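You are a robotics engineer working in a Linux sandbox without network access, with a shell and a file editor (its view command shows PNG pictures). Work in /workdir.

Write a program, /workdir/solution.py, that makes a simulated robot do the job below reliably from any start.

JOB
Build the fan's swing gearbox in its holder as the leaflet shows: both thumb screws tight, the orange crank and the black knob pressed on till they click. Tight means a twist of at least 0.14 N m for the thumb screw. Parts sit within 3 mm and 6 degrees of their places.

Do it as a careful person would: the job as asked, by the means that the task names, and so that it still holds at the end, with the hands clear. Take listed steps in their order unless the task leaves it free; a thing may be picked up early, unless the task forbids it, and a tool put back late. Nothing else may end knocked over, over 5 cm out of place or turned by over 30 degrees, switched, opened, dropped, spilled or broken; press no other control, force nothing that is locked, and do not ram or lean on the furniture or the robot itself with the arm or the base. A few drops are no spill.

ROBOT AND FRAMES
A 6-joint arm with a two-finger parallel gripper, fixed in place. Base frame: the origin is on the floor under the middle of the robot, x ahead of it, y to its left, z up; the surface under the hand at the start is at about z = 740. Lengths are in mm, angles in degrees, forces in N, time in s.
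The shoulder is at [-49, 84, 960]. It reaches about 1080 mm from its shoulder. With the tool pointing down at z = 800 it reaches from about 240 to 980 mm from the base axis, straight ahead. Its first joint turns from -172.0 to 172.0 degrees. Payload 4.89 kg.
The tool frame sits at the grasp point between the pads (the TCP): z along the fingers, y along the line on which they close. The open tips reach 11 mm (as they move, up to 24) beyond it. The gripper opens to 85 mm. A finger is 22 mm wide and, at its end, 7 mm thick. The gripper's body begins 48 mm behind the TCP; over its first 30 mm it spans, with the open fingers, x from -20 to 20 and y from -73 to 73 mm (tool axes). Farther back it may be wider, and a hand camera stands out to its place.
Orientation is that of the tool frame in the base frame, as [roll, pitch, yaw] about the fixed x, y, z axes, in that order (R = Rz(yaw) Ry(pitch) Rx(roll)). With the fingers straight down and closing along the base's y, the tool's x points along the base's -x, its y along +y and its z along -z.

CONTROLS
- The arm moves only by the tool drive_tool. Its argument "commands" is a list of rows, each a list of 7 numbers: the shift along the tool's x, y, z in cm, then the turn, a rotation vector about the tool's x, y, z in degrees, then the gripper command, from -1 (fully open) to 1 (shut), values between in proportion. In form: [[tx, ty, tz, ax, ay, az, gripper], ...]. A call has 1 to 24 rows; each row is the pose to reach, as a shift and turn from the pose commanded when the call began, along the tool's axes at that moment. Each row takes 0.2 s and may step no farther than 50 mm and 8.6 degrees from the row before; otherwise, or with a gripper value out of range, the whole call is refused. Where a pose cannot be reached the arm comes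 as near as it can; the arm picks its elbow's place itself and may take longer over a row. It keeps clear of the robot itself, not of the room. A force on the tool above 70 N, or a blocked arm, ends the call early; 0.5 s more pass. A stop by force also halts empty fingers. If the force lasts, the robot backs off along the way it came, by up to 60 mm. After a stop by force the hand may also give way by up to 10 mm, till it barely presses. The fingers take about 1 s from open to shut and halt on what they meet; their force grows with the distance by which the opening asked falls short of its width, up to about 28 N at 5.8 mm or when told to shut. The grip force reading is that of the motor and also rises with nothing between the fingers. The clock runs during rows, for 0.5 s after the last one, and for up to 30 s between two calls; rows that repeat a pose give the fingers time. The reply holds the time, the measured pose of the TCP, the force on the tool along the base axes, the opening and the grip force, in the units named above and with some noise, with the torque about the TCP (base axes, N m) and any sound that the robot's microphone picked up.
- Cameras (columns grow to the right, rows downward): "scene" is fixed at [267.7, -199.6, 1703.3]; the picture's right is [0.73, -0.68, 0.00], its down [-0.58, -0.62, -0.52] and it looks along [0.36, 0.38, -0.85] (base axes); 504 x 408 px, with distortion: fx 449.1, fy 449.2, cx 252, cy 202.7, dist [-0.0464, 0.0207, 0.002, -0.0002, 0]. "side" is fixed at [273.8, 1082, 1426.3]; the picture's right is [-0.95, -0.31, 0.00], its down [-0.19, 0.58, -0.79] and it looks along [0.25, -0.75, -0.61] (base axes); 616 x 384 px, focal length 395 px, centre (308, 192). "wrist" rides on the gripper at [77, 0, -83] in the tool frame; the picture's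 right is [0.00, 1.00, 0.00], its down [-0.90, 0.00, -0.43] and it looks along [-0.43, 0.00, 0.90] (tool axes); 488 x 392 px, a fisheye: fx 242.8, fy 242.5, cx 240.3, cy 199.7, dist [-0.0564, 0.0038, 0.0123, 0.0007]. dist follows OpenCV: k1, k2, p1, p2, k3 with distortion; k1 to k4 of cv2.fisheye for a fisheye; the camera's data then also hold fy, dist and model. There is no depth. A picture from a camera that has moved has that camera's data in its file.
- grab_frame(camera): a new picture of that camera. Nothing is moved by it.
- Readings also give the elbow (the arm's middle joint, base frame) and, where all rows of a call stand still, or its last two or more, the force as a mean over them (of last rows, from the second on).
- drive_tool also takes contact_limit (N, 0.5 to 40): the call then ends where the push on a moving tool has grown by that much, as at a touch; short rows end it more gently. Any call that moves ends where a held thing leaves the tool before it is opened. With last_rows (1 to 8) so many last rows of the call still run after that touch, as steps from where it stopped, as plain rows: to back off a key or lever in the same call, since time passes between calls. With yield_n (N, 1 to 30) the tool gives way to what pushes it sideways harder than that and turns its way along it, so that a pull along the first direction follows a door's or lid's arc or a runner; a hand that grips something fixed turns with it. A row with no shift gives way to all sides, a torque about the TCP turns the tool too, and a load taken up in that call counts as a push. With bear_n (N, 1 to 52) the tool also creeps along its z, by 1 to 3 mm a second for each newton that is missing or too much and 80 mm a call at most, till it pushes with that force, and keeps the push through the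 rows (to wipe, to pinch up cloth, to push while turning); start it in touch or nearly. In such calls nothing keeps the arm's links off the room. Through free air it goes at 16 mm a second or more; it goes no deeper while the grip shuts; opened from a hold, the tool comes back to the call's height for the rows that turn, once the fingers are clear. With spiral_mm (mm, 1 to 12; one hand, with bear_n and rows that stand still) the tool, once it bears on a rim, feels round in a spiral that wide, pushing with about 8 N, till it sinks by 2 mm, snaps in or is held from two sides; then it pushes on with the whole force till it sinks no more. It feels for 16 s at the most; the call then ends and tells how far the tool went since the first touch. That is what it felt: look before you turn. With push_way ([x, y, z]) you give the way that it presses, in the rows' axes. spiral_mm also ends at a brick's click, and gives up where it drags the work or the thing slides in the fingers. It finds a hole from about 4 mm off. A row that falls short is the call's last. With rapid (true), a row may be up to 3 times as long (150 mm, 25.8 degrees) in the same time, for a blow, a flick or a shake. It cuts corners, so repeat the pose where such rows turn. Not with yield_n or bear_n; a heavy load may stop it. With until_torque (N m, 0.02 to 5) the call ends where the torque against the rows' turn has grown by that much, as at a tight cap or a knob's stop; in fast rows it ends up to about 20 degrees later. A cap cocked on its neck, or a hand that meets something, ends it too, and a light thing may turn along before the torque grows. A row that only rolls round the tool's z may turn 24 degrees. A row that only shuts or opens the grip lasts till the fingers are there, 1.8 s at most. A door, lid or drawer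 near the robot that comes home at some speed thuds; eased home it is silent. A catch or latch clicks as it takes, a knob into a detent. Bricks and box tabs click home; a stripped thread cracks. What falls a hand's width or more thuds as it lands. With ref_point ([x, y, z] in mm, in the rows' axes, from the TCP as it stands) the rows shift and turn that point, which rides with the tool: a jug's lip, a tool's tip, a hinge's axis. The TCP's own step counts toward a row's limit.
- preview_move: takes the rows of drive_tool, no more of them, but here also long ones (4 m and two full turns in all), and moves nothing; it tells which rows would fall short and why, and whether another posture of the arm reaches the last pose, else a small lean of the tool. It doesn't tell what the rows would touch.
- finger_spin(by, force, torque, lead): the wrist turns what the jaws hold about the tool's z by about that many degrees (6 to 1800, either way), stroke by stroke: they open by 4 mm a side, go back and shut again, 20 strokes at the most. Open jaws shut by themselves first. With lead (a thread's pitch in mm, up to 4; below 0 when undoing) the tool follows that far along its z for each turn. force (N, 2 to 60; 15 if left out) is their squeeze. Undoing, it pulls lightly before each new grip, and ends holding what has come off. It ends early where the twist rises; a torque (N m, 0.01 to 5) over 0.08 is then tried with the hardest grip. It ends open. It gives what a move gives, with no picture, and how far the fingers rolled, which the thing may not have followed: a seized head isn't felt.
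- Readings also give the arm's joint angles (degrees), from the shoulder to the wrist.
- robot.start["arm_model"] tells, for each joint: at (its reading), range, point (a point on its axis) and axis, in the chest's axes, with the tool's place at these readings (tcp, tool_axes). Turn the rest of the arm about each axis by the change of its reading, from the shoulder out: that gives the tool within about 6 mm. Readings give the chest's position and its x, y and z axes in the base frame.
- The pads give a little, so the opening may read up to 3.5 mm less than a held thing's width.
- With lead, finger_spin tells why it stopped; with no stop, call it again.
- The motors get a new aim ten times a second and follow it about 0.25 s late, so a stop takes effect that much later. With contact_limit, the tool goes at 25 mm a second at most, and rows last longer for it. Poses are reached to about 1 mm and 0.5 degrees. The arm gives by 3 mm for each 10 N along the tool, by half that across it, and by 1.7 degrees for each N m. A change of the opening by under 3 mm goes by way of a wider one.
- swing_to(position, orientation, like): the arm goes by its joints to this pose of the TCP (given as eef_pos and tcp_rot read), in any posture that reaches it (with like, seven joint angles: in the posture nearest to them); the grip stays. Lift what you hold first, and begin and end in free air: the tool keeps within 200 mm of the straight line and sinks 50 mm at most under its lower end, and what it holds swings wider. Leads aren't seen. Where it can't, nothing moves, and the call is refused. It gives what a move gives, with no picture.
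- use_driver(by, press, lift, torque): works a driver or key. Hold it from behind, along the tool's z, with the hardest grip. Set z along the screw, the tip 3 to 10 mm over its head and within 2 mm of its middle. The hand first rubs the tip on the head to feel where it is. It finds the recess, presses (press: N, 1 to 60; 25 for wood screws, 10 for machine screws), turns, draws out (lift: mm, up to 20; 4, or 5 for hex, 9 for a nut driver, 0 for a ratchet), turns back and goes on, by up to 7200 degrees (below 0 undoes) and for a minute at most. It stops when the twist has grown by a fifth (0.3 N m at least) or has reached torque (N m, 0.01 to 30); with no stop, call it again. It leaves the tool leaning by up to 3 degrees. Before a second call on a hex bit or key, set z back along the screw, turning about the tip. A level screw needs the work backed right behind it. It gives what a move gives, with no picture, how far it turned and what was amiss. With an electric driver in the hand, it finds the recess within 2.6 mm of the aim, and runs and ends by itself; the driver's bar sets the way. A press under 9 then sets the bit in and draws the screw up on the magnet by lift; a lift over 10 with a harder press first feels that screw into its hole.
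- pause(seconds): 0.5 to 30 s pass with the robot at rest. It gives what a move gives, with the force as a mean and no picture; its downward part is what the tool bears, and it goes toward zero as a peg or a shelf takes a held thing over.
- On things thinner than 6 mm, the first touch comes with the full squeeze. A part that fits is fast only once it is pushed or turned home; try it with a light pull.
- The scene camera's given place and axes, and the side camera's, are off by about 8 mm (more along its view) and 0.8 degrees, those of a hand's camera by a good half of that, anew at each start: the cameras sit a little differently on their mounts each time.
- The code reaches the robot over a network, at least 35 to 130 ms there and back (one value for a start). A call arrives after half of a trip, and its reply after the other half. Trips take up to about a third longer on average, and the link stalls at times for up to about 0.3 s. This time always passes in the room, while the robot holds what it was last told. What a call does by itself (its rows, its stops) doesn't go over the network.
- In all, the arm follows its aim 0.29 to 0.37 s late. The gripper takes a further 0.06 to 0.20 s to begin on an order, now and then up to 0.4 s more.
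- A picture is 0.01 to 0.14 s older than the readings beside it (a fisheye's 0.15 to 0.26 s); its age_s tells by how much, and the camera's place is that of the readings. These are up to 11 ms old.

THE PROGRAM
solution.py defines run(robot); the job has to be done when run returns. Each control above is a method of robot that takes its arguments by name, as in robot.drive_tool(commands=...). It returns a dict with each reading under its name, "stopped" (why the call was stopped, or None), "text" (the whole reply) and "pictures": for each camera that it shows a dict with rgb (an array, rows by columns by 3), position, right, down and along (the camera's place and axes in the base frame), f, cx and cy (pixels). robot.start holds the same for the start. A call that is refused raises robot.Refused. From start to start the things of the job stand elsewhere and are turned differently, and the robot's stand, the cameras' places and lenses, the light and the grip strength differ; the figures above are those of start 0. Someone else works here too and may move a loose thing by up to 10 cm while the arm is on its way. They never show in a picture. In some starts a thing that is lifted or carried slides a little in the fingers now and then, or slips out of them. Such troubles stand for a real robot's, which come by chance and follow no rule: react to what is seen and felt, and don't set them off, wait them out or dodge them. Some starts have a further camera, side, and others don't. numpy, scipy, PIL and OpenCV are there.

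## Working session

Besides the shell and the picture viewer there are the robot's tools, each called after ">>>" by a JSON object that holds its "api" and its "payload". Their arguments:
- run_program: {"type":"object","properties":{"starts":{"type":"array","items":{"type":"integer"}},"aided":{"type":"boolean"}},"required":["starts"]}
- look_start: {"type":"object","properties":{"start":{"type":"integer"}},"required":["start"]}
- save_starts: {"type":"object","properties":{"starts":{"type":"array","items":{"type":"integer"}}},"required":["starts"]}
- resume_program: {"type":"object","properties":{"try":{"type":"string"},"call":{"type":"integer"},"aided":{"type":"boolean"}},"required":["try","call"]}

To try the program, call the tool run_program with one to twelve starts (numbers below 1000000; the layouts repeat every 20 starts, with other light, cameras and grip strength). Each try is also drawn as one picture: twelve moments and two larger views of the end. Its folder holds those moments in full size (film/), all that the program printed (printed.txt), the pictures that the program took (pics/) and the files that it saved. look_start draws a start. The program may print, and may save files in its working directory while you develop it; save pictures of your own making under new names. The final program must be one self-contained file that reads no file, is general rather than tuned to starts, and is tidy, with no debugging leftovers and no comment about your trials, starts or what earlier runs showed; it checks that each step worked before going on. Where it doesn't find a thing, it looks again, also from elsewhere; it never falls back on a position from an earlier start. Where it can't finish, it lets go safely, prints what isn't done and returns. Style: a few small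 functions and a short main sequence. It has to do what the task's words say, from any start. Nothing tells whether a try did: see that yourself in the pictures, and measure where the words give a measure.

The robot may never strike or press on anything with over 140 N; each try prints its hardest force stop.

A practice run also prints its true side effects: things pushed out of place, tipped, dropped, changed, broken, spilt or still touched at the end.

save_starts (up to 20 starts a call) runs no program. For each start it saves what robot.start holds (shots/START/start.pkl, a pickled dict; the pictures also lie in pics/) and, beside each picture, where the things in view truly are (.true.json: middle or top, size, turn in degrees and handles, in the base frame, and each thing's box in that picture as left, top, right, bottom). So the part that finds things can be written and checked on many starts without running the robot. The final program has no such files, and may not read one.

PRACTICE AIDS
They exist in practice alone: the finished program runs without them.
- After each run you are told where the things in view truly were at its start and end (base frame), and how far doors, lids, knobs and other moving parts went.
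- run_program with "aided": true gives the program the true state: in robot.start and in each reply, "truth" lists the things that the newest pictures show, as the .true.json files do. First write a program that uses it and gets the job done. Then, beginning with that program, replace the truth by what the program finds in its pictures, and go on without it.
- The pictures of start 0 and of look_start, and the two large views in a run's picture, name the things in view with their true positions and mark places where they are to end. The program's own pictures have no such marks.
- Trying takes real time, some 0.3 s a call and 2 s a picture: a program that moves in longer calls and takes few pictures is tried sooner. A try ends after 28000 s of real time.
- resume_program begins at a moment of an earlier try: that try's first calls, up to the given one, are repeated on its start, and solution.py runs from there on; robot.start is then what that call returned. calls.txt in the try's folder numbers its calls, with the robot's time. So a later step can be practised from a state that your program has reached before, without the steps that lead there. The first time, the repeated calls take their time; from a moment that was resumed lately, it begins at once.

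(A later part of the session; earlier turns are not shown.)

```bash
cd /workdir && cat src/a_*.py src/b_*.py src/c_*.py
```

```text
"""Build the fan's swing gearbox in its holder, as the leaflet shows.

The hand camera is calibrated on the holder. Every part is then found by its
colour, measured by fitting its shape to the edges in the pictures, checked in
the fingers, seated by feel and checked again in its place.
Lengths are in mm, angles in degrees; a pose is a 4 x 4 matrix.
"""
import functools
import itertools

import cv2
import numpy as np
from scipy import ndimage, optimize
from scipy.spatial.transform import Rotation

UP = np.array([0.0, 0.0, 1.0])
FIXED = 1e-3  # the doubt about a measure that a fit may not change


class Trouble(Exception):
    """A step did not work."""


# ---------------------------------------------------------------- poses

def unit(v):
    v = np.asarray(v, float)
    return v / np.maximum(np.linalg.norm(v, axis=-1, keepdims=True), 1e-9)


def pose(at=(0, 0, 0), turn=(0, 0, 0)):
    """Pose from a position and a rotation vector."""
    T = np.eye(4)
    T[:3, :3] = cv2.Rodrigues(np.radians(np.array(turn, float)))[0]
    T[:3, 3] = at
    return T


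def yawed(at, yaw):
    return pose(at, (0, 0, yaw))


def shifted(T, by):
    return pose(by) @ T


def inv(T):
    return np.linalg.inv(T)


def apply(T, points):
    return np.asarray(points, float) @ T[:3, :3].T + T[:3, 3]


def turn_of(T):
    return Rotation.from_matrix(T[:3, :3]).as_rotvec(degrees=True)


def bearing(v):
    return float(np.degrees(np.arctan2(v[1], v[0])))


def angle(a, b):
    return float(np.degrees(np.arccos(np.clip(unit(a) @ unit(b), -1, 1))))


def wrap(degrees):
    return (degrees + 180) % 360 - 180


def dist(a, b):
    return float(np.linalg.norm(np.subtract(a, b)))


# ---------------------------------------------------------------- shapes

class Box:
    def __init__(self, x0, x1, y0, y1, z0, z1):
        self.lo, self.hi = np.array([x0, y0, z0], float), np.array([x1, y1, z1], float)

    def distance(self, P):
        q = np.maximum(self.lo - P, P - self.hi)
        return np.linalg.norm(np.maximum(q, 0), axis=-1) + np.minimum(q.max(-1), 0)

    def span(self, origin, way):
        """Where rays enter and leave."""
        a, b = (self.lo - origin) / way, (self.hi - origin) / way
        return np.minimum(a, b).max(-1), np.maximum(a, b).min(-1)

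    def creases(self):
        """Points on the edges, each with the normals of its two faces."""
        for k in range(3):
            i, j = (k + 1) % 3, (k + 2) % 3
            n = int(2.3 * (self.hi[k] - self.lo[k]) ** 0.55)
            for a, b in itertools.product((self.lo, self.hi), repeat=2):
                rows = np.zeros((n, 9))
                rows[:, k] = self.lo[k] + (np.arange(n) + 0.5) / n * (self.hi[k] - self.lo[k])
                rows[:, i], rows[:, j], rows[:, 3 + i], rows[:, 6 + j] = a[i], b[j], 1, 1
                yield rows

    def flanks(self, eye):
        return []


class Rod:
    """A cylinder along z."""

    def __init__(self, r, z0, z1, x=0.0, y=0.0):
        self.r, self.axis = r, np.array([x, y])
        self.lo, self.hi = np.array([x - r, y - r, z0], float), np.array([x + r, y + r, z1], float)

    def distance(self, P):
        a = np.linalg.norm(P[..., :2] - self.axis, axis=-1) - self.r
        b = np.maximum(self.lo[2] - P[..., 2], P[..., 2] - self.hi[2])
        return np.hypot(np.maximum(a, 0), np.maximum(b, 0)) + np.minimum(np.maximum(a, b), 0)

    def span(self, origin, way):
        o, d = origin[:2] - self.axis, way[:, :2]
        dd = (d * d).sum(1)
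        middle = -(d @ o) / dd
        square = middle ** 2 - (o @ o - self.r ** 2) / dd
        half = np.sign(square) * np.sqrt(abs(square))
        a, b = (self.lo[2] - origin[2]) / way[:, 2], (self.hi[2] - origin[2]) / way[:, 2]
        return np.maximum(middle - half, np.minimum(a, b)), np.minimum(middle + half, np.maximum(a, b))

    def creases(self):
        t = np.linspace(0, 2 * np.pi, 4 * int(3.1 * self.r ** 0.6), endpoint=False)
        out = np.c_[np.cos(t), np.sin(t), 0 * t]
        for z in (self.lo[2], self.hi[2]):
            yield np.c_[out * self.r + [*self.axis, z], out, 0 * out + UP]

    def flanks(self, eye):
        """Points on the two side lines as seen from eye, each with its normal."""
        to_eye = eye[:2] - self.axis
        if np.linalg.norm(to_eye) <= self.r:
            return
        n = int(2.3 * (self.hi[2] - self.lo[2]) ** 0.55)
        z = self.lo[2] + (np.arange(n) + 0.5) / n * (self.hi[2] - self.lo[2])
        for side in (-1, 1):
            t = np.arctan2(to_eye[1], to_eye[0]) + side * np.arccos(self.r / np.linalg.norm(to_eye))
            out = np.tile([np.cos(t), np.sin(t), 0], (n, 1))
            yield np.c_[out[:, :2] * self.r + self.axis, z, out]


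class Solid:
    """Boxes and rods joined, with others cut away."""

    def __init__(self, add, cut=()):
        self.add, self.cut = list(add), list(cut)
        self.lo = np.min([p.lo for p in self.add], 0)
        self.hi = np.max([p.hi for p in self.add], 0)
        self.middle = (self.lo + self.hi) / 2
        self.corners = np.array(list(itertools.product(*zip(self.lo, self.hi))))
        self.radius = dist(self.lo, self.hi) / 2
        rows = np.vstack([c for p in self.add + self.cut for c in p.creases()])
        P, a, b = rows[:, :3], rows[:, 3:6], rows[:, 6:]
        filled = sum(self.distance(P + 0.1 * (i * a + j * b)) < 0 for i in (-1, 1) for j in (-1, 1))
        self.points, self.tangents = P[filled % 2 == 1], np.cross(a, b)[filled % 2 == 1]

    def distance(self, P):
        d = np.min([p.distance(P) for p in self.add], 0)
        return np.max([d] + [-p.distance(P) for p in self.cut], 0)

    def cast(self, origin, way):
        """How far along each ray the solid is met (inf where it is missed)."""
        way = np.where(abs(way) < 1e-9, 1e-9, way)
        holes = [p.span(origin, way) for p in self.cut]
        first = np.full(len(way), np.inf)
        for p in self.add:
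            t, leave = p.span(origin, way)
            for a, b in holes + holes:
                t = np.where((a <= t + 1e-9) & (t < b), b, t)
            first = np.where((0 < t) & (t < leave - 1e-9), np.minimum(t, first), first)
        return first

    def outline(self, eye):
        """Edge points and their tangents for a look from eye, hidden ones included."""
        rows = np.vstack([np.zeros((0, 6))] + [f for p in self.add for f in p.flanks(eye)])
        P, out = rows[:, :3], rows[:, 3:]
        P = P[(self.distance(P + 0.1 * out) > 0) & (self.distance(P - 0.1 * out) < 0)]
        return np.vstack([self.points, P]), np.vstack([self.tangents, 0 * P + UP])


# ---------------------------------------------------------------- the parts

UPRIGHT, LYING, INVERTED, HALF_TURN = (0, 0, 0), (0, 90, 0), (0, 180, 0), (0, 0, 180)


class Kind:
    """A kind of thing. Its frame has z along its axis and the origin under its foot.

    rests: turns in which it can lie on the table, the usual one first; its leanings add those against something
    twins: turns about its middle that leave it the same; a lathed one may also spin
    pinches: where the fingers can hold it
    seats: its places in the case's frame
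    entry: the height over its seat at which it first meets what guides it
    """

    def __init__(self, name, colour, solid, rests=(UPRIGHT,), twins=(), lathed=False, pinches=(), seats=(), entry=0.0):
        self.name, self.colour, self.solid, self.lathed = name, colour, solid, lathed
        self.pinches, self.seats, self.entry = pinches, seats, entry
        self.rests = [pose(turn=turn) for turn in rests]
        slants = [(0, t, 0) for t in range(10, 100 if twins else 190, 14)] if lathed else [
            (t * x, t * y, 0) for t in np.arange(1, 3) * 240 / solid.radius for x, y in ((1, 0), (0, 1), (-1, 0), (0, -1))]
        self.leanings = self.rests + [pose(turn=turn) for turn in slants]
        self.twins = [pose(solid.middle, turn) @ pose(-solid.middle) for turn in [UPRIGHT, *twins]]


def pinch(width, heights, spread=0.0, at=(0, 0, 0), turn=(0, 0, 0)):
    """A frame whose y is the closing line, the width there, and the patch that the pads can touch."""
    patch = itertools.product(np.linspace(-spread, spread, 1 + int(spread)), [0], np.arange(*heights, 0.5) + 0.25)
    return pose(at, turn), width, np.array(list(patch))


def ring(name, colour, outer, height, width, seats, entry, rests=(UPRIGHT, LYING)):
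    return Kind(name, colour, Solid([Rod(outer, 0, height)], [Rod(3.2, 0, height)]), rests, [INVERTED], True,
                [pinch(width, (0, height))], [pose(at) for at in seats], entry)


SPINDLE_X, GEAR_X, WORM_X, LUG_X = -10.0, 16.4, -30.7, 51.3
BOSSES, LUGS = (SPINDLE_X, GEAR_X), (LUG_X, -LUG_X)

CASE = Kind("gear case", "grey", Solid(
    [Box(-43, 43, -28, 28, 0, 4), Box(-43, -40.1, -28, 28, 0, 38), Box(40.1, 43, -28, 28, 0, 38),
     Box(-43, 43, -28, -25.1, 0, 38), Box(-43, 43, 25.1, 28, 0, 38), Box(-6, 6, 28, 34, 0, 6)]
    + [Rod(6.85, 22, 38, x) for x in LUGS] + [Rod(8.9, 4, 9.1, x) for x in BOSSES],
    [Box(-36.85, -24.55, -28, 28, 18, 38)] + [Rod(6, 4, 9.1, x) for x in BOSSES] + [Rod(2.9, 25, 38, x) for x in LUGS]),
    [UPRIGHT, (90, 0, 0), (-100, 0, 0), INVERTED], seats=[pose()], entry=6,
    pinches=[pinch(56, (7, 38), 12)] + [pinch(18, (22, 38), at=(x, 0, 0), turn=(0, 0, 90)) for x in (-49.1, 49.1)])
BUSH = ring("brass bush", "brass", 5.85, 11.9, 11.7, [(x, 0, 4) for x in BOSSES], 5.1)
SADDLE = Kind("worm saddle", "green", Solid(
    [Box(-8.5, 8.5, -4, 4, 0, 19.6)],
    [Box(-3.45, 3.45, -4, 4, 4.8, 19.6), Box(5.7, 8.5, -1.9, 1.9, 0, 19.6), Box(-8.5, -5.7, -1.9, 1.9, 0, 19.6)]),
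    [UPRIGHT, (90, 0, 0), LYING, INVERTED], [HALF_TURN], seats=[pose((WORM_X, y, 18)) for y in (26.5, -26.5)], entry=20,
    pinches=[pinch(7.8, (0, 19.6), 8), pinch(17, (0, 19.6), 3.5, turn=(0, 0, 90)), pinch(19.6, (-4, 4), 8, (0, 0, 9.8), (90, 0, 0))])
SPINDLE = Kind("clutch spindle", "grey", Solid([Rod(3, 1, 61), Rod(2, 0, 1), Rod(7.8, 10.6, 17)]), [UPRIGHT, (0, 96, 0)],
               lathed=True, pinches=[pinch(6, (20, 60))], seats=[pose((SPINDLE_X, 0, 6))], entry=10)
GEAR = Kind("large gear", "grey", Solid([Rod(3, 1, 54), Rod(2, 0, 1), Rod(19.5, 11.2, 16)]), [UPRIGHT, (0, 33, 0), (0, 113, 0)],
            lathed=True, pinches=[pinch(6, (18, 53))], seats=[pose((GEAR_X, 0, 6))], entry=10)
SLEEVE = ring("gear sleeve", "grey", 5.95, 15, 11.8, [(GEAR_X, 0, 22)], 38.5)
WHEEL = ring("worm wheel", "yellow", 15.4, 7, 29, [(SPINDLE_X, 0, 23)], 44.5, rests=[UPRIGHT])
WORM = Kind("worm shaft", "grey", Solid([Rod(2, 0, 74), Rod(3, 1.5, 72.5), Rod(4.5, 15, 59)]), [LYING], [INVERTED], True,
            [pinch(74, (-2.5, 2.5), 2, (0, 0, 37), (90, 0, 0)), pinch(10, (25, 49))],
            [pose((WORM_X, 37, 25.8), (90, 0, 0))], 15)
COLLAR = ring("clutch collar", "scarlet", 8.9, 6.7, 17.6, [(SPINDLE_X, 0, 30)], 37.5)
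COVER = Kind("gearbox cover", "blue", Solid(
    [Box(-43.1, 43.1, -28, 28, 0, 3.5), Box(-LUG_X, LUG_X, -4.5, 4.5, 0, 3.5)]
    + [Rod(6.9, 0, 3.5, x) for x in LUGS] + [Rod(8.9, 3.5, 11.8, x) for x in BOSSES],
    [Rod(3.5, 0, 11.8, x) for x in BOSSES] + [Rod(2.6, 0, 3.5, x) for x in LUGS]),
    [UPRIGHT, INVERTED], seats=[pose((0, 0, 38))], entry=29.6,
    pinches=[pinch(56, (0, 3.5), 20), pinch(44, (3.5, 11.8), at=(3.2, 0, 0), turn=(0, 0, 90))]
    + [pinch(17.6, (3.5, 11.8), at=(x, 0, 0), turn=(0, 0, a)) for x in BOSSES for a in (-25, 0, 25)])
SCREW = Kind("thumb screw", "brass", Solid([Rod(1.5, 0, 12.2), Rod(4.7, 12.2, 20.55), Rod(10.6, 20.55, 31)]),
             [UPRIGHT, (0, 66, 0), LYING, INVERTED], lathed=True, pinches=[pinch(21.5, (20.5, 31))],
             seats=[pose((x, 0, 33.5)) for x in LUGS], entry=8)
KNOB = Kind("pull knob", "black", Solid([Rod(6.25, 0, 10.6), Rod(9.2, 10.6, 20.5)], [Rod(3.1, 0, 9.5)]),
            [UPRIGHT, (0, 75, 0), LYING, INVERTED], lathed=True, pinches=[pinch(18.5, (10.6, 20.5))],
            seats=[pose((SPINDLE_X, 0, 58.3))], entry=9.3)
CRANK = Kind("swing crank", "orange", Solid([Rod(12.9, 0, 9.6), Rod(2, 9.6, 17, 9)], [Rod(3.2, 0, 9.6)]),
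             [UPRIGHT, LYING, (0, 199, 0)], pinches=[pinch(25.3, (0, 9.6), turn=(0, 0, a)) for a in range(0, 180, 45)],
             seats=[pose((GEAR_X, 0, 50.8))], entry=10)
PIN = Kind("crank pin", "grey", Solid(CRANK.solid.add[1:]))
PARTS = [CASE, BUSH, SADDLE, SPINDLE, GEAR, SLEEVE, WHEEL, WORM, COLLAR, COVER, SCREW, KNOB, CRANK]

LABEL = Kind("label", "grey", Solid([Box(-35.3, 35.3, -52.3, -40.05, 0, 0.15)]))
PLATE = Solid([Box(-74.8, 74.8, -55.75, 55.75, -10, 0)] + LABEL.solid.add)
HOLDER = Kind("holder", "red", Solid(PLATE.add + [
    Box(-36, 36, -35.3, -30, 0, 6), Box(-36, -7.6, 30, 35.3, 0, 6), Box(7.6, 36, 30, 35.3, 0, 6),
    Box(45, 50.4, -22, 22, 0, 6), Box(-50.4, -45, -22, 22, 0, 6)]))
RESTS = [
    Kind("rack", "wood", Solid([Box(-99.7, 99.7, -29.5, 29.5, 0, 5), Box(-82, 82, -12, 12, 5, 19.5)],
                               [Rod(4, 9, 19.5, x) for x in (-5, 5)]), twins=[HALF_TURN]),
    Kind("cover rest", "wood", Solid([Box(-74.5, 74.5, -44.7, 44.7, 0, 5)]
                                     + [Box(x - 4, x + 4, -22, 22, 5, 19) for x in (-32.2, 15.4)])),
    Kind("cradle", "wood", Solid([Box(-23.7, 23.7, -46.8, 46.8, 0, 5)] + [Box(-9, 9, y - 3, y + 3, 5, 17.6) for y in (-29, 29)],
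                                 [Box(-3.5, 3.5, -40, 40, 13, 17.6)]), twins=[HALF_TURN])]
PERCHES = {SPINDLE: 9.3, WORM: 11.5}  # how high these parts lie in their rests
LEAFLET = Kind("leaflet", "grey", Solid([Box(-215, 215, 0, 130, 0, 312)]))
LEAFLET_LEAN = 28


# ---------------------------------------------------------------- the arm

def tip_depth(gap):
    """How far the finger tips reach beyond the TCP at an opening."""
    return float(np.interp(gap, [0, 13, 25, 42, 59, 72, 85], [23.8, 23.9, 23.4, 21.8, 18.9, 15.5, 10.8]))


def hand_down(at, heading, lean=0.0):
    """Tool pose with the fingers down and the camera looking toward heading."""
    return yawed(at, heading) @ pose(turn=(0, 180 - lean, 0))


def backed(tools, way):
    """Tool poses, drawn back along the pads as steeply upward as can be."""
    tools, across = np.array(tools), tools[..., :3, 1]
    tools[..., :3, 3] += way * unit(UP - across * across[..., 2:])
    return tools


@functools.lru_cache(None)
def hand_solid(gap):
    """What the camera sees of the hand, in the tool frame."""
    tip, g = tip_depth(gap), gap / 2
    half = [(11, g, g + 7, tip - 38, tip), (7.5, g + 7, g + 13, tip - 45, tip - 6),
            (14, g + 2, g + 34, tip - 60, tip - 40), (19.5, g / 2, g + 16, tip - 75, tip - 42)]
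    return Solid([Box(-x, x, *sorted((side * a, side * b)), z0, z1) for x, a, b, z0, z1 in half for side in (-1, 1)]
                 + [Box(-20, 20, -75, 75, -120, -48)])


@functools.lru_cache(None)
def hand_balls(gap):
    """Balls (x, y, z, radius) that fill the hand, in the tool frame."""
    tip, g = tip_depth(gap), gap / 2
    half = [(x, g + y, tip - 1, 1) for x in (-10, -5, 0, 5, 10) for y in (1, 5.5)]
    half += [(x, g + 3.5, tip - z, 3.5) for x in (-8, 0, 8) for z in (6, 12, 19, 26, 33)]
    half += [(x, g + 9, tip - z, 4) for x in (-4, 4) for z in (9, 18, 27, 36)]
    half += [(x, g + y, tip - z, 7) for x in (-9, 9) for y, z in ((8, 46), (18, 52), (27, 52))]
    half += [(x, g / 2 + 14, tip - 66, 8) for x in (-12, 12)]
    half += [(0, g / 2 + 40, tip - 70, 15), (0, 25, -72, 21), (0, 54, -72, 21)]
    body = [(0, 0, z, 44) for z in (-112, -145, -180)] + [(-48, 0, -135, 30)]
    camera = [(82, 0, -93, 21), (60, 0, -118, 12)]
    return np.array(half + [(x, -y, z, r) for x, y, z, r in half] + body + camera, float)


class Arm:
    """Moves the tool and keeps track of the pose that it was last told."""

    def __init__(self, robot):
        self.robot, self.reading = robot, robot.start
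        self.aim, self.opening, self.heard = self.tool, 85.0, ""
        model = robot.start["arm_model"]
        base, shoulder, _, elbow, wrist, bend, roll = np.array(model["point"])
        across, along = np.array(model["axis"][1]), np.array(model["axis"][6])
        roll = roll + (bend - roll) @ along * along
        self.base = base + robot.start["chest position"]
        self.offset, self.wrist_offset = (roll - base) @ across, (wrist - base) @ across
        self.hand_length, self.wrist_length = dist(roll, model["tcp"]), dist(roll, bend)
        self.length = sum(np.linalg.norm(np.cross(v, across)) for v in (elbow - shoulder, wrist - elbow))

    @property
    def tool(self):
        turn = Rotation.from_euler("xyz", self.reading["tcp_rot"], degrees=True)
        return pose(self.reading["eef_pos"], turn.as_rotvec(degrees=True))

    @property
    def gap(self):
        return self.reading["finger_gap"]

    def postures(self, poses):
        """For each tool pose: the reach to spare, the last joint's angle, and balls that fill the wrist."""
        x, y, z, tcp = np.asarray(poses)[:, :3].transpose(2, 0, 1)
        roll = tcp - self.hand_length * z - self.base
        radius = np.hypot(roll[:, 0], roll[:, 1])
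        first = np.arctan2(roll[:, 1], roll[:, 0]) - np.arcsin(np.minimum(self.offset / radius, 1))
        across = np.c_[-np.sin(first), np.cos(first), 0 * first]
        out = unit(np.cross(z, across))
        bend = roll - self.wrist_length * out
        stretch = bend - self.offset * across
        spin = np.degrees(np.arctan2((y * out).sum(1), -(x * out).sum(1)))
        spare = np.min([self.length - 8 - np.linalg.norm(stretch, axis=1), radius - self.offset - 100,
                        2 * (169 - abs(spin)), 300 * (0.9 - abs((z * across).sum(1)))], 0)
        wrist = stretch + self.wrist_offset * across
        balls = np.stack([roll + 30 * z, roll - 20 * z, bend, wrist, wrist - 90 * unit(stretch)], 1) + self.base
        return spare, spin, np.pad(balls, [(0, 0), (0, 0), (0, 1)], constant_values=58)

    def within_reach(self, T):
        """The pose, moved toward the shoulder or away from it as far as needed."""
        inward = unit((self.base - T[:3, 3]) * [1, 1, 0])
        poses = [shifted(T, inward * way) for way in sorted(range(-300, 500, 10), key=abs)]
        return poses[np.argmax(self.postures(poses)[0] > 15)]

    def call(self, name, **arguments):
        try:
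            self.reading = getattr(self.robot, name)(**arguments)
        except self.robot.Refused as refusal:
            raise Trouble(f"a move was refused ({refusal})") from refusal
        self.heard += str(self.reading.get("heard", ""))
        return self.reading["stopped"]

    def drive(self, path, **options):
        """Go through tool poses, one a row. False if the arm was stopped on the way."""
        for first in range(0, len(path), 24):
            start, poses = self.aim, path[first:first + 24]
            rows = [[*map(float, S[:3, 3] / 10), *map(float, turn_of(S)), 1 - self.opening / 42.5] for S in inv(start) @ poses]
            stopped = self.call("drive_tool", commands=rows, **options)
            self.aim = poses[-1]
            miss = inv(self.aim) @ self.tool
            if "on the row's line" in (stopped or ""):
                way = [T for a, b in zip([start, *poses], poses) for T in self.line(a, b, 0.2, 0.2)]
                self.aim = way[np.linalg.norm((way - self.tool) * [20, 20, 20, 1], axis=(1, 2)).argmin()]
                return False
            if stopped or "bear_n" in options or np.linalg.norm(np.r_[miss[:3, 3], 3 * turn_of(miss)]) > 8:
                self.aim = self.tool
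                return False
        share = np.interp(dist(start[:3, 3], self.aim[:3, 3]), [0, 2], [0, 0.25])
        self.aim = self.aim @ pose(share * miss[:3, 3], share * turn_of(miss))
        return True

    def line(self, start, goal, step=40.0, turn=7.5):
        """Poses on a straight way, turning the way round that the last joint allows."""
        def split(T):
            tilt = unit(np.cross(-UP, T[:3, 2])) * angle(-UP, T[:3, 2])
            outward, spin = bearing(T[:3, 3] - self.base), self.postures([T])[1][0]
            heading = wrap(bearing(-(pose(turn=-tilt) @ T)[:3, 0]) - outward)
            return np.r_[T[:3, 3], tilt, outward - spin + wrap(heading + spin)]

        a, b = split(start), split(goal)
        n = int(max(dist(a[:3], b[:3]) / step, (dist(a[3:6], b[3:6]) + abs(a[6] - b[6])) / turn)) + 1
        return [pose(q[:3], q[3:6]) @ hand_down((0, 0, 0), q[6]) for q in np.linspace(a, b, n + 1)[1:]]

    def move(self, goal, step=40.0, rest=0, **options):
        return self.drive(self.line(self.aim, goal, step) + [goal] * rest, **options)

    def rise(self, height, step=15.0, **options):
        return self.move(shifted(self.aim, height * UP), step, **options)

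    def fingers(self, opening):
        self.opening = float(np.clip(opening, 0, 85))
        self.drive([self.aim] * 2)
```

```bash
cd /workdir && cat src/d_*.py
```

```text
# ---------------------------------------------------------------- pictures

SURE, LIKELY, FAINT, GONE = 0.55, 0.42, 0.3, 0.12  # levels of likeness
TABLE_RGB = np.array([86.0, 134.0, 139.0], np.float32)
COLOURS = {  # ranges of hue, saturation and brightness
    "table": [((174, 200), (0.24, 0.7), (40, 999))],
    "grey": [((-99, 399), (-1, 0.2), (50, 999))],
    "black": [((-99, 399), (-1, 0.18), (-99, 130)), ((165, 205), (0, 2), (-99, 55))],
    "red": [((-15, 15), (0.33, 2), (30, 999))],
    "scarlet": [((-15, 15), (0.45, 2), (150, 999)), ((-15, 15), (0.66, 2), (60, 999))],
    "orange": [((17, 33), (0.57, 2), (40, 999))],
    "wood": [((21, 36), (0.33, 0.65), (40, 999))],
    "brass": [((35, 125), (0.24, 2), (20, 999)), ((28, 40), (0.7, 2), (20, 999))],
    "yellow": [((44, 75), (0.38, 2), (40, 999))],
    "green": [((125, 169), (0.35, 2), (5, 999))],
    "blue": [((205, 240), (0.22, 2), (25, 999))],
}


class Lens:
    """The hand camera: its fisheye and its place on the tool."""

    def __init__(self, picture, tool):
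        self.focal, self.centre = np.array([picture["f"], picture["fy"]]), np.array([picture["cx"], picture["cy"]])
        self.bend = np.r_[picture["dist"][::-1], 1]
        self.mount = inv(tool) @ self.told(picture)
        self.told_turn = self.mount[:3, :3].copy()
        rows, columns = np.indices(picture["rgb"].shape[:2])
        self.rays = self.ray(np.dstack([columns, rows]))

    @staticmethod
    def told(picture):
        axes = Rotation.from_matrix(np.array([picture[k] for k in ("right", "down", "along")]).T)
        return pose(picture["position"], axes.as_rotvec(degrees=True))

    def ray(self, uv):
        flat, table = (uv - self.centre) / self.focal, np.linspace(0, 2.2, 200)
        off = np.interp(np.linalg.norm(flat, axis=-1, keepdims=True), table * np.polyval(self.bend, table ** 2), table)
        return np.concatenate([unit(flat) * np.sin(off), np.cos(off)], -1)

    def project(self, P):
        side = np.hypot(P[..., 0], P[..., 1]) + 1e-9
        off = np.minimum(np.arctan2(side, P[..., 2]), 2.2)
        return P[..., :2] * (off * np.polyval(self.bend, off ** 2) / side)[..., None] * self.focal + self.centre


class View:
    """A picture of the hand camera, with its colours balanced on the table."""

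    def __init__(self, lens, picture, tcp, gap):
        self.lens, self.raw, self.gap = lens, picture["rgb"], gap
        self.tool = pose(tcp)
        self.tool[:3, :3] = lens.told(picture)[:3, :3] @ lens.told_turn.T
        some = self.raw[::4, ::4].reshape(-1, 3).astype(np.float32)
        teal = some[(some[:, 1:].min(1) > 1.1 * some[:, 0] + 8) & (some[:, 2] < 1.4 * some[:, 1])]
        self.rgb = self.raw * (TABLE_RGB / np.median(teal if len(teal) > 100 else some + 1, axis=0))

    @property
    def camera(self):
        return self.tool @ self.lens.mount

    @property
    def eye(self):
        return self.camera[:3, 3]

    def project(self, P):
        return self.lens.project(apply(inv(self.camera), P))

    def coloured(self, colour, window=np.s_[:, :]):
        """How well each pixel has the colour, from 0 to 1."""
        hsv = cv2.cvtColor(cv2.GaussianBlur(self.rgb[window], (0, 0), 0.6), cv2.COLOR_RGB2HSV)
        hsv[..., 0] = (hsv[..., 0] + 60) % 360 - 60
        inside = [np.minimum(hsv - lo, hi - hsv) / [5, 0.08, 20] for lo, hi in map(np.transpose, COLOURS[colour])]
        return np.float32(np.clip(np.max(np.min(inside, 3), 0) + 0.5, 0, 1))

    @functools.lru_cache(200)
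    def patches(self, colour):
        """The pixels of a colour that lie over the table."""
        table, over = ndimage.binary_erosion(self.coloured("table") > 0.5, iterations=4), np.zeros(self.rgb.shape[:2])
        if table.any():
            cv2.fillConvexPoly(over, cv2.convexHull(np.int32(np.argwhere(table)[:, ::-1])), 1)
        return ndimage.binary_opening(ndimage.binary_closing(over * self.coloured(colour) > 0.5), np.ones((3, 3)))

    def shows_table(self, points):
        """How well the bare table is seen at each of the points."""
        bare = self.coloured("table") * (self.depth([]) > 5e3)
        return ndimage.map_coordinates(bare, self.project(points).T[::-1], order=1)

    def window(self, points, rim=3):
        uv, size = self.project(points), np.array(self.rgb.shape[1::-1])
        lo = np.clip(uv.min(0).astype(int) - rim, 0, size - 2)
        hi = np.clip(uv.max(0).astype(int) + rim + 1, lo + 2, size)
        return np.s_[lo[1]:hi[1], lo[0]:hi[0]]

    def depth(self, things, window=np.s_[:, :]):
        """How far each pixel sees till the hand or one of the things is in the way."""
        depth = np.zeros(self.rgb.shape[:2], np.float32)
        depth[window] = np.where(self.lens.rays[window][..., 2] > 0.47, 1e4, 0)
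        for solid, T in [(hand_solid(round(self.gap, 1)), self.tool)] + [(t.kind.solid, t.pose) for t in things]:
            part = self.window(apply(T, solid.points))
            open_, camera = depth[part] > 0, inv(T) @ self.camera
            if open_.any():
                hits = solid.cast(camera[:3, 3], self.lens.rays[part][open_] @ camera[:3, :3].T)
                depth[part][open_] = np.minimum(depth[part][open_], hits)
        return depth[window]

    def slopes_across(self, uv, normals):
        """For sets of points: the course of the picture's slope along their normals, at a common contrast."""
        smooth = cv2.GaussianBlur(np.sqrt(self.rgb + 10), (0, 0), 0.7)
        profile = np.stack([cv2.remap(smooth, np.float32(uv + k * normals), None, cv2.INTER_LINEAR) for k in steps(3, 1)], 2)
        slope = np.linalg.norm(np.diff(profile, axis=2), axis=3)
        slope -= slope.mean(2, keepdims=True)
        return slope / np.sqrt((slope ** 2).sum(2, keepdims=True) + 0.1)

    def nearest_edges(self, uv, normals, reach):
        """Along each normal: how many pixels off the likeliest edge lies, and its strength."""
        steps = np.arange(-reach - 1, reach + 1.01, 0.25)
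        line = uv[:, None] + steps[:, None] * normals[:, None]
        aside = (normals[:, ::-1] * [1, -1])[:, None]
        profile = sum(cv2.remap(self.rgb, np.float32(line + k * aside), None, cv2.INTER_CUBIC) for k in (-1, 0, 1))
        slope = np.linalg.norm(ndimage.gaussian_filter1d(profile, 2, axis=1, order=1, mode="nearest"), axis=2) * 4 / 3
        before, here, after = slope[:, :-2], slope[:, 1:-1], slope[:, 2:]
        peaks = (here >= before) & (here > after) & (abs(steps[1:-1]) <= reach)
        merit = peaks * np.sqrt(here) * np.exp(-(steps[1:-1] / reach) ** 2)
        best = np.arange(len(uv)), merit.argmax(1)
        shift = (before - after)[best] / np.minimum((before - 2 * here + after)[best], -1e-6) / 8
        return (steps[1:-1][best[1]] + shift) * peaks[best], here[best] * peaks[best]


class Sight:
    """What a view shows round a place, where other things may hide a part of it."""

    def __init__(self, view, centre, radius, others):
        self.view, self.centre = view, centre
        self.scale = view.lens.focal[0] / dist(centre, view.eye)
        self.window = view.window(centre + radius * unit(list(itertools.product((-1, 0, 1), repeat=3))))
        self.corner = np.array([self.window[1].start, self.window[0].start])
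        self.depth = ndimage.minimum_filter(view.depth(others, self.window), 3, mode="constant")
        self.maps = {}

    def index(self, uv):
        u, v = np.moveaxis(np.rint(uv - self.corner).astype(np.int32), -1, 0)
        return np.clip(v, 0, len(self.depth) - 1), np.clip(u, 0, self.depth.shape[1] - 1)

    def edges(self, solid, T):
        """A solid's edge points that face the camera: in its frame, as pixels, their normals and their distance."""
        eye = apply(inv(T), self.view.eye)
        P, tangents = solid.outline(eye)
        far = np.linalg.norm(P - eye, axis=1)
        shown = solid.cast(eye, unit(P - eye)) > far - 0.7
        uv, ahead = self.view.project(apply(T, [P[shown], (P + 0.1 * tangents)[shown]]))
        return P[shown], uv, unit(ahead - uv)[:, ::-1] * [1, -1], far[shown] - 3

    def evidence(self, colour, grain):
        """Maps from 0 to 1: edges in eight directions, the colour, and its absence."""
        if (colour, grain) not in self.maps:
            blur = max(0.6, grain * self.scale / 2)
            smooth = cv2.GaussianBlur(np.sqrt(self.view.rgb[self.window] + 10), (0, 0), blur)
            down, right = np.gradient(smooth, axis=(0, 1))
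            slopes = np.array([np.linalg.norm(right * np.cos(a) + down * np.sin(a), axis=2) for a in np.arange(8) * np.pi / 8])
            slopes = np.maximum(slopes - np.roll(slopes, 4, 0), 0) * np.hypot(blur, 1)
            nearby = ndimage.maximum_filter(slopes.max(0), 2 * int(blur + 1.5) + 1)
            tint = self.view.coloured(colour, self.window)
            self.maps[colour, grain] = np.float32([*np.minimum(slopes / (0.3 + 0.5 * nearby), 1), tint, 1 - tint])
        return self.maps[colour, grain]

    def likeness(self, kind, T, shifts, grain):
        """How well the picture agrees with the thing at T, for each of the shifts; 1 at best."""
        P, uv, normals, far = self.edges(kind.solid, T)
        layers = np.rint(np.arctan2(normals[:, 1], normals[:, 0]) * 8 / np.pi).astype(int) % 8
        aside = max(1.5, 1.2 * grain * self.scale) * normals[::2]
        beside = np.vstack([uv[::2] + aside, uv[::2] - aside])
        camera = inv(T) @ self.view.camera
        outside = np.isinf(kind.solid.cast(camera[:3, 3], self.view.lens.ray(beside) @ camera[:3, :3].T))
        layers, far = np.r_[layers, 8 + outside], np.r_[far, far[::2], far[::2]]
        group = np.maximum(layers - 7, 0)
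        middle = apply(T, kind.solid.middle)
        slide = self.view.project(middle + shifts) - self.view.project(middle)
        where = self.index(np.vstack([uv, beside]) + slide[:, None])
        shown = self.depth[where] > far + (shifts @ unit(middle - self.view.eye))[:, None]
        values = np.where(shown, self.evidence(kind.colour, grain)[(layers, *where)], np.array([0.35, 0.5, 0.8])[group])
        return (values @ (1 / np.bincount(group)[group]) - 1) / 2


def fit_edges(solid, sights, place, doubt, reaches, guess=0.0):
    """Find the x (about 0, give or take doubt) for which the solid at place(x, view) lies on the pictures' edges."""
    x, prior = np.zeros(len(doubt)) + guess, np.diag(1 / np.square(doubt))
    for reach in reaches:
        rows = []
        for sight in sights:
            view = sight.view
            P, uv, normals, far = sight.edges(solid, place(x, view))
            moved = [view.project(apply(place(x + e, view), P)) for e in 1e-3 * np.eye(len(x))]
            off, strength = view.nearest_edges(uv, normals, reach)
            rows.append(np.c_[((moved - uv) * normals).sum(2).T * 1e3, off, strength][sight.depth[sight.index(uv)] > far])
        J, (off, strength) = np.vstack(rows)[:, :-2], np.vstack(rows)[:, -2:].T
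        step = 0 * x
        for _ in range(6):
            weight = np.clip((strength - 2) / 12, 0, 1) / (1 + ((off - J @ step) / (0.45 * reach)) ** 2) ** 2
            step = np.linalg.solve(J.T @ (J * weight[:, None]) + prior, J.T @ (weight * off) - prior @ x)
        x = x + step
    return x


def refine(kind, T, sights, doubt, axes=np.eye(4), pivot=None, reach=2.0):
    """Fit a pose closely; doubt is along and about the given axes. Gives (likeness, pose)."""
    frame = pose(apply(T, kind.solid.middle if pivot is None else pivot), turn_of(axes))

    def place(x, view=None):
        return frame @ pose(x[:3], x[3:]) @ inv(frame) @ T

    reaches = np.geomspace(max(reach * max(s.scale for s in sights), 2), 1.3, 4 + int(reach / 1.5))
    T = place(fit_edges(kind.solid, sights, place, doubt, reaches))
    return float(np.mean([s.likeness(kind, T, np.zeros((1, 3)), 0.8) for s in sights])), T


def grid(*axes):
    return np.stack(np.meshgrid(*axes, indexing="ij"), -1).reshape(-1, len(axes)).astype(float)


def steps(reach, step):
    return np.arange(-int(reach / step), int(reach / step) + 1) * step


def best_places(kind, sights, poses, shifts, grain):
    """Each pose at the shift that suits it best, the likeliest first."""
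    found = []
    for T in poses:
        likeness = np.mean([s.likeness(kind, T, shifts, grain) for s in sights], 0)
        found.append((likeness.max(), shifted(T, shifts[likeness.argmax()])))
    return sorted(found, key=lambda f: -f[0])


def calibrate(lens, far, close, holder):
    """Correct the camera's mount by where the holder seems to be in each view, then by its edges. Gives the holder's pose."""
    def place(x, view):
        return view.camera @ inv(view.camera @ pose(x[:3], x[3:6])) @ holder @ yawed(x[6:9], x[9])

    def misses(x):
        return np.hstack([x / doubt] + [(place(x, view) - T)[:3, 3] / 3 for view, T in zip(close, rough)])

    sights, doubt = [Sight(view, holder[:3, 3], 140, []) for view in far + close], [5, 5, 10, 1, 1, 1, 10, 10, 3, 5]
    poses, shifts = [shifted(holder, z * UP) for z in steps(36, 6)], grid(steps(50, 2), steps(50, 2), [0])
    rough = [best_places(HOLDER, [sight], poses, shifts, 4)[0][1] for sight in sights[len(far):]]
    x = optimize.least_squares(misses, np.zeros(10), loss="soft_l1").x
    x = fit_edges(PLATE, sights, place, doubt, (10, 10, 7, 7, 5, 3, 2, 1.5, 1.2, 1), x)
    if np.mean([s.likeness(HOLDER, place(x, s.view), np.zeros((1, 3)), 0.8) for s in sights[len(far):]]) < SURE:
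        raise Trouble("the views of the holder don't agree")
    lens.mount = lens.mount @ pose(x[:3], x[3:6])
    return holder @ yawed(x[6:9], x[9])
```

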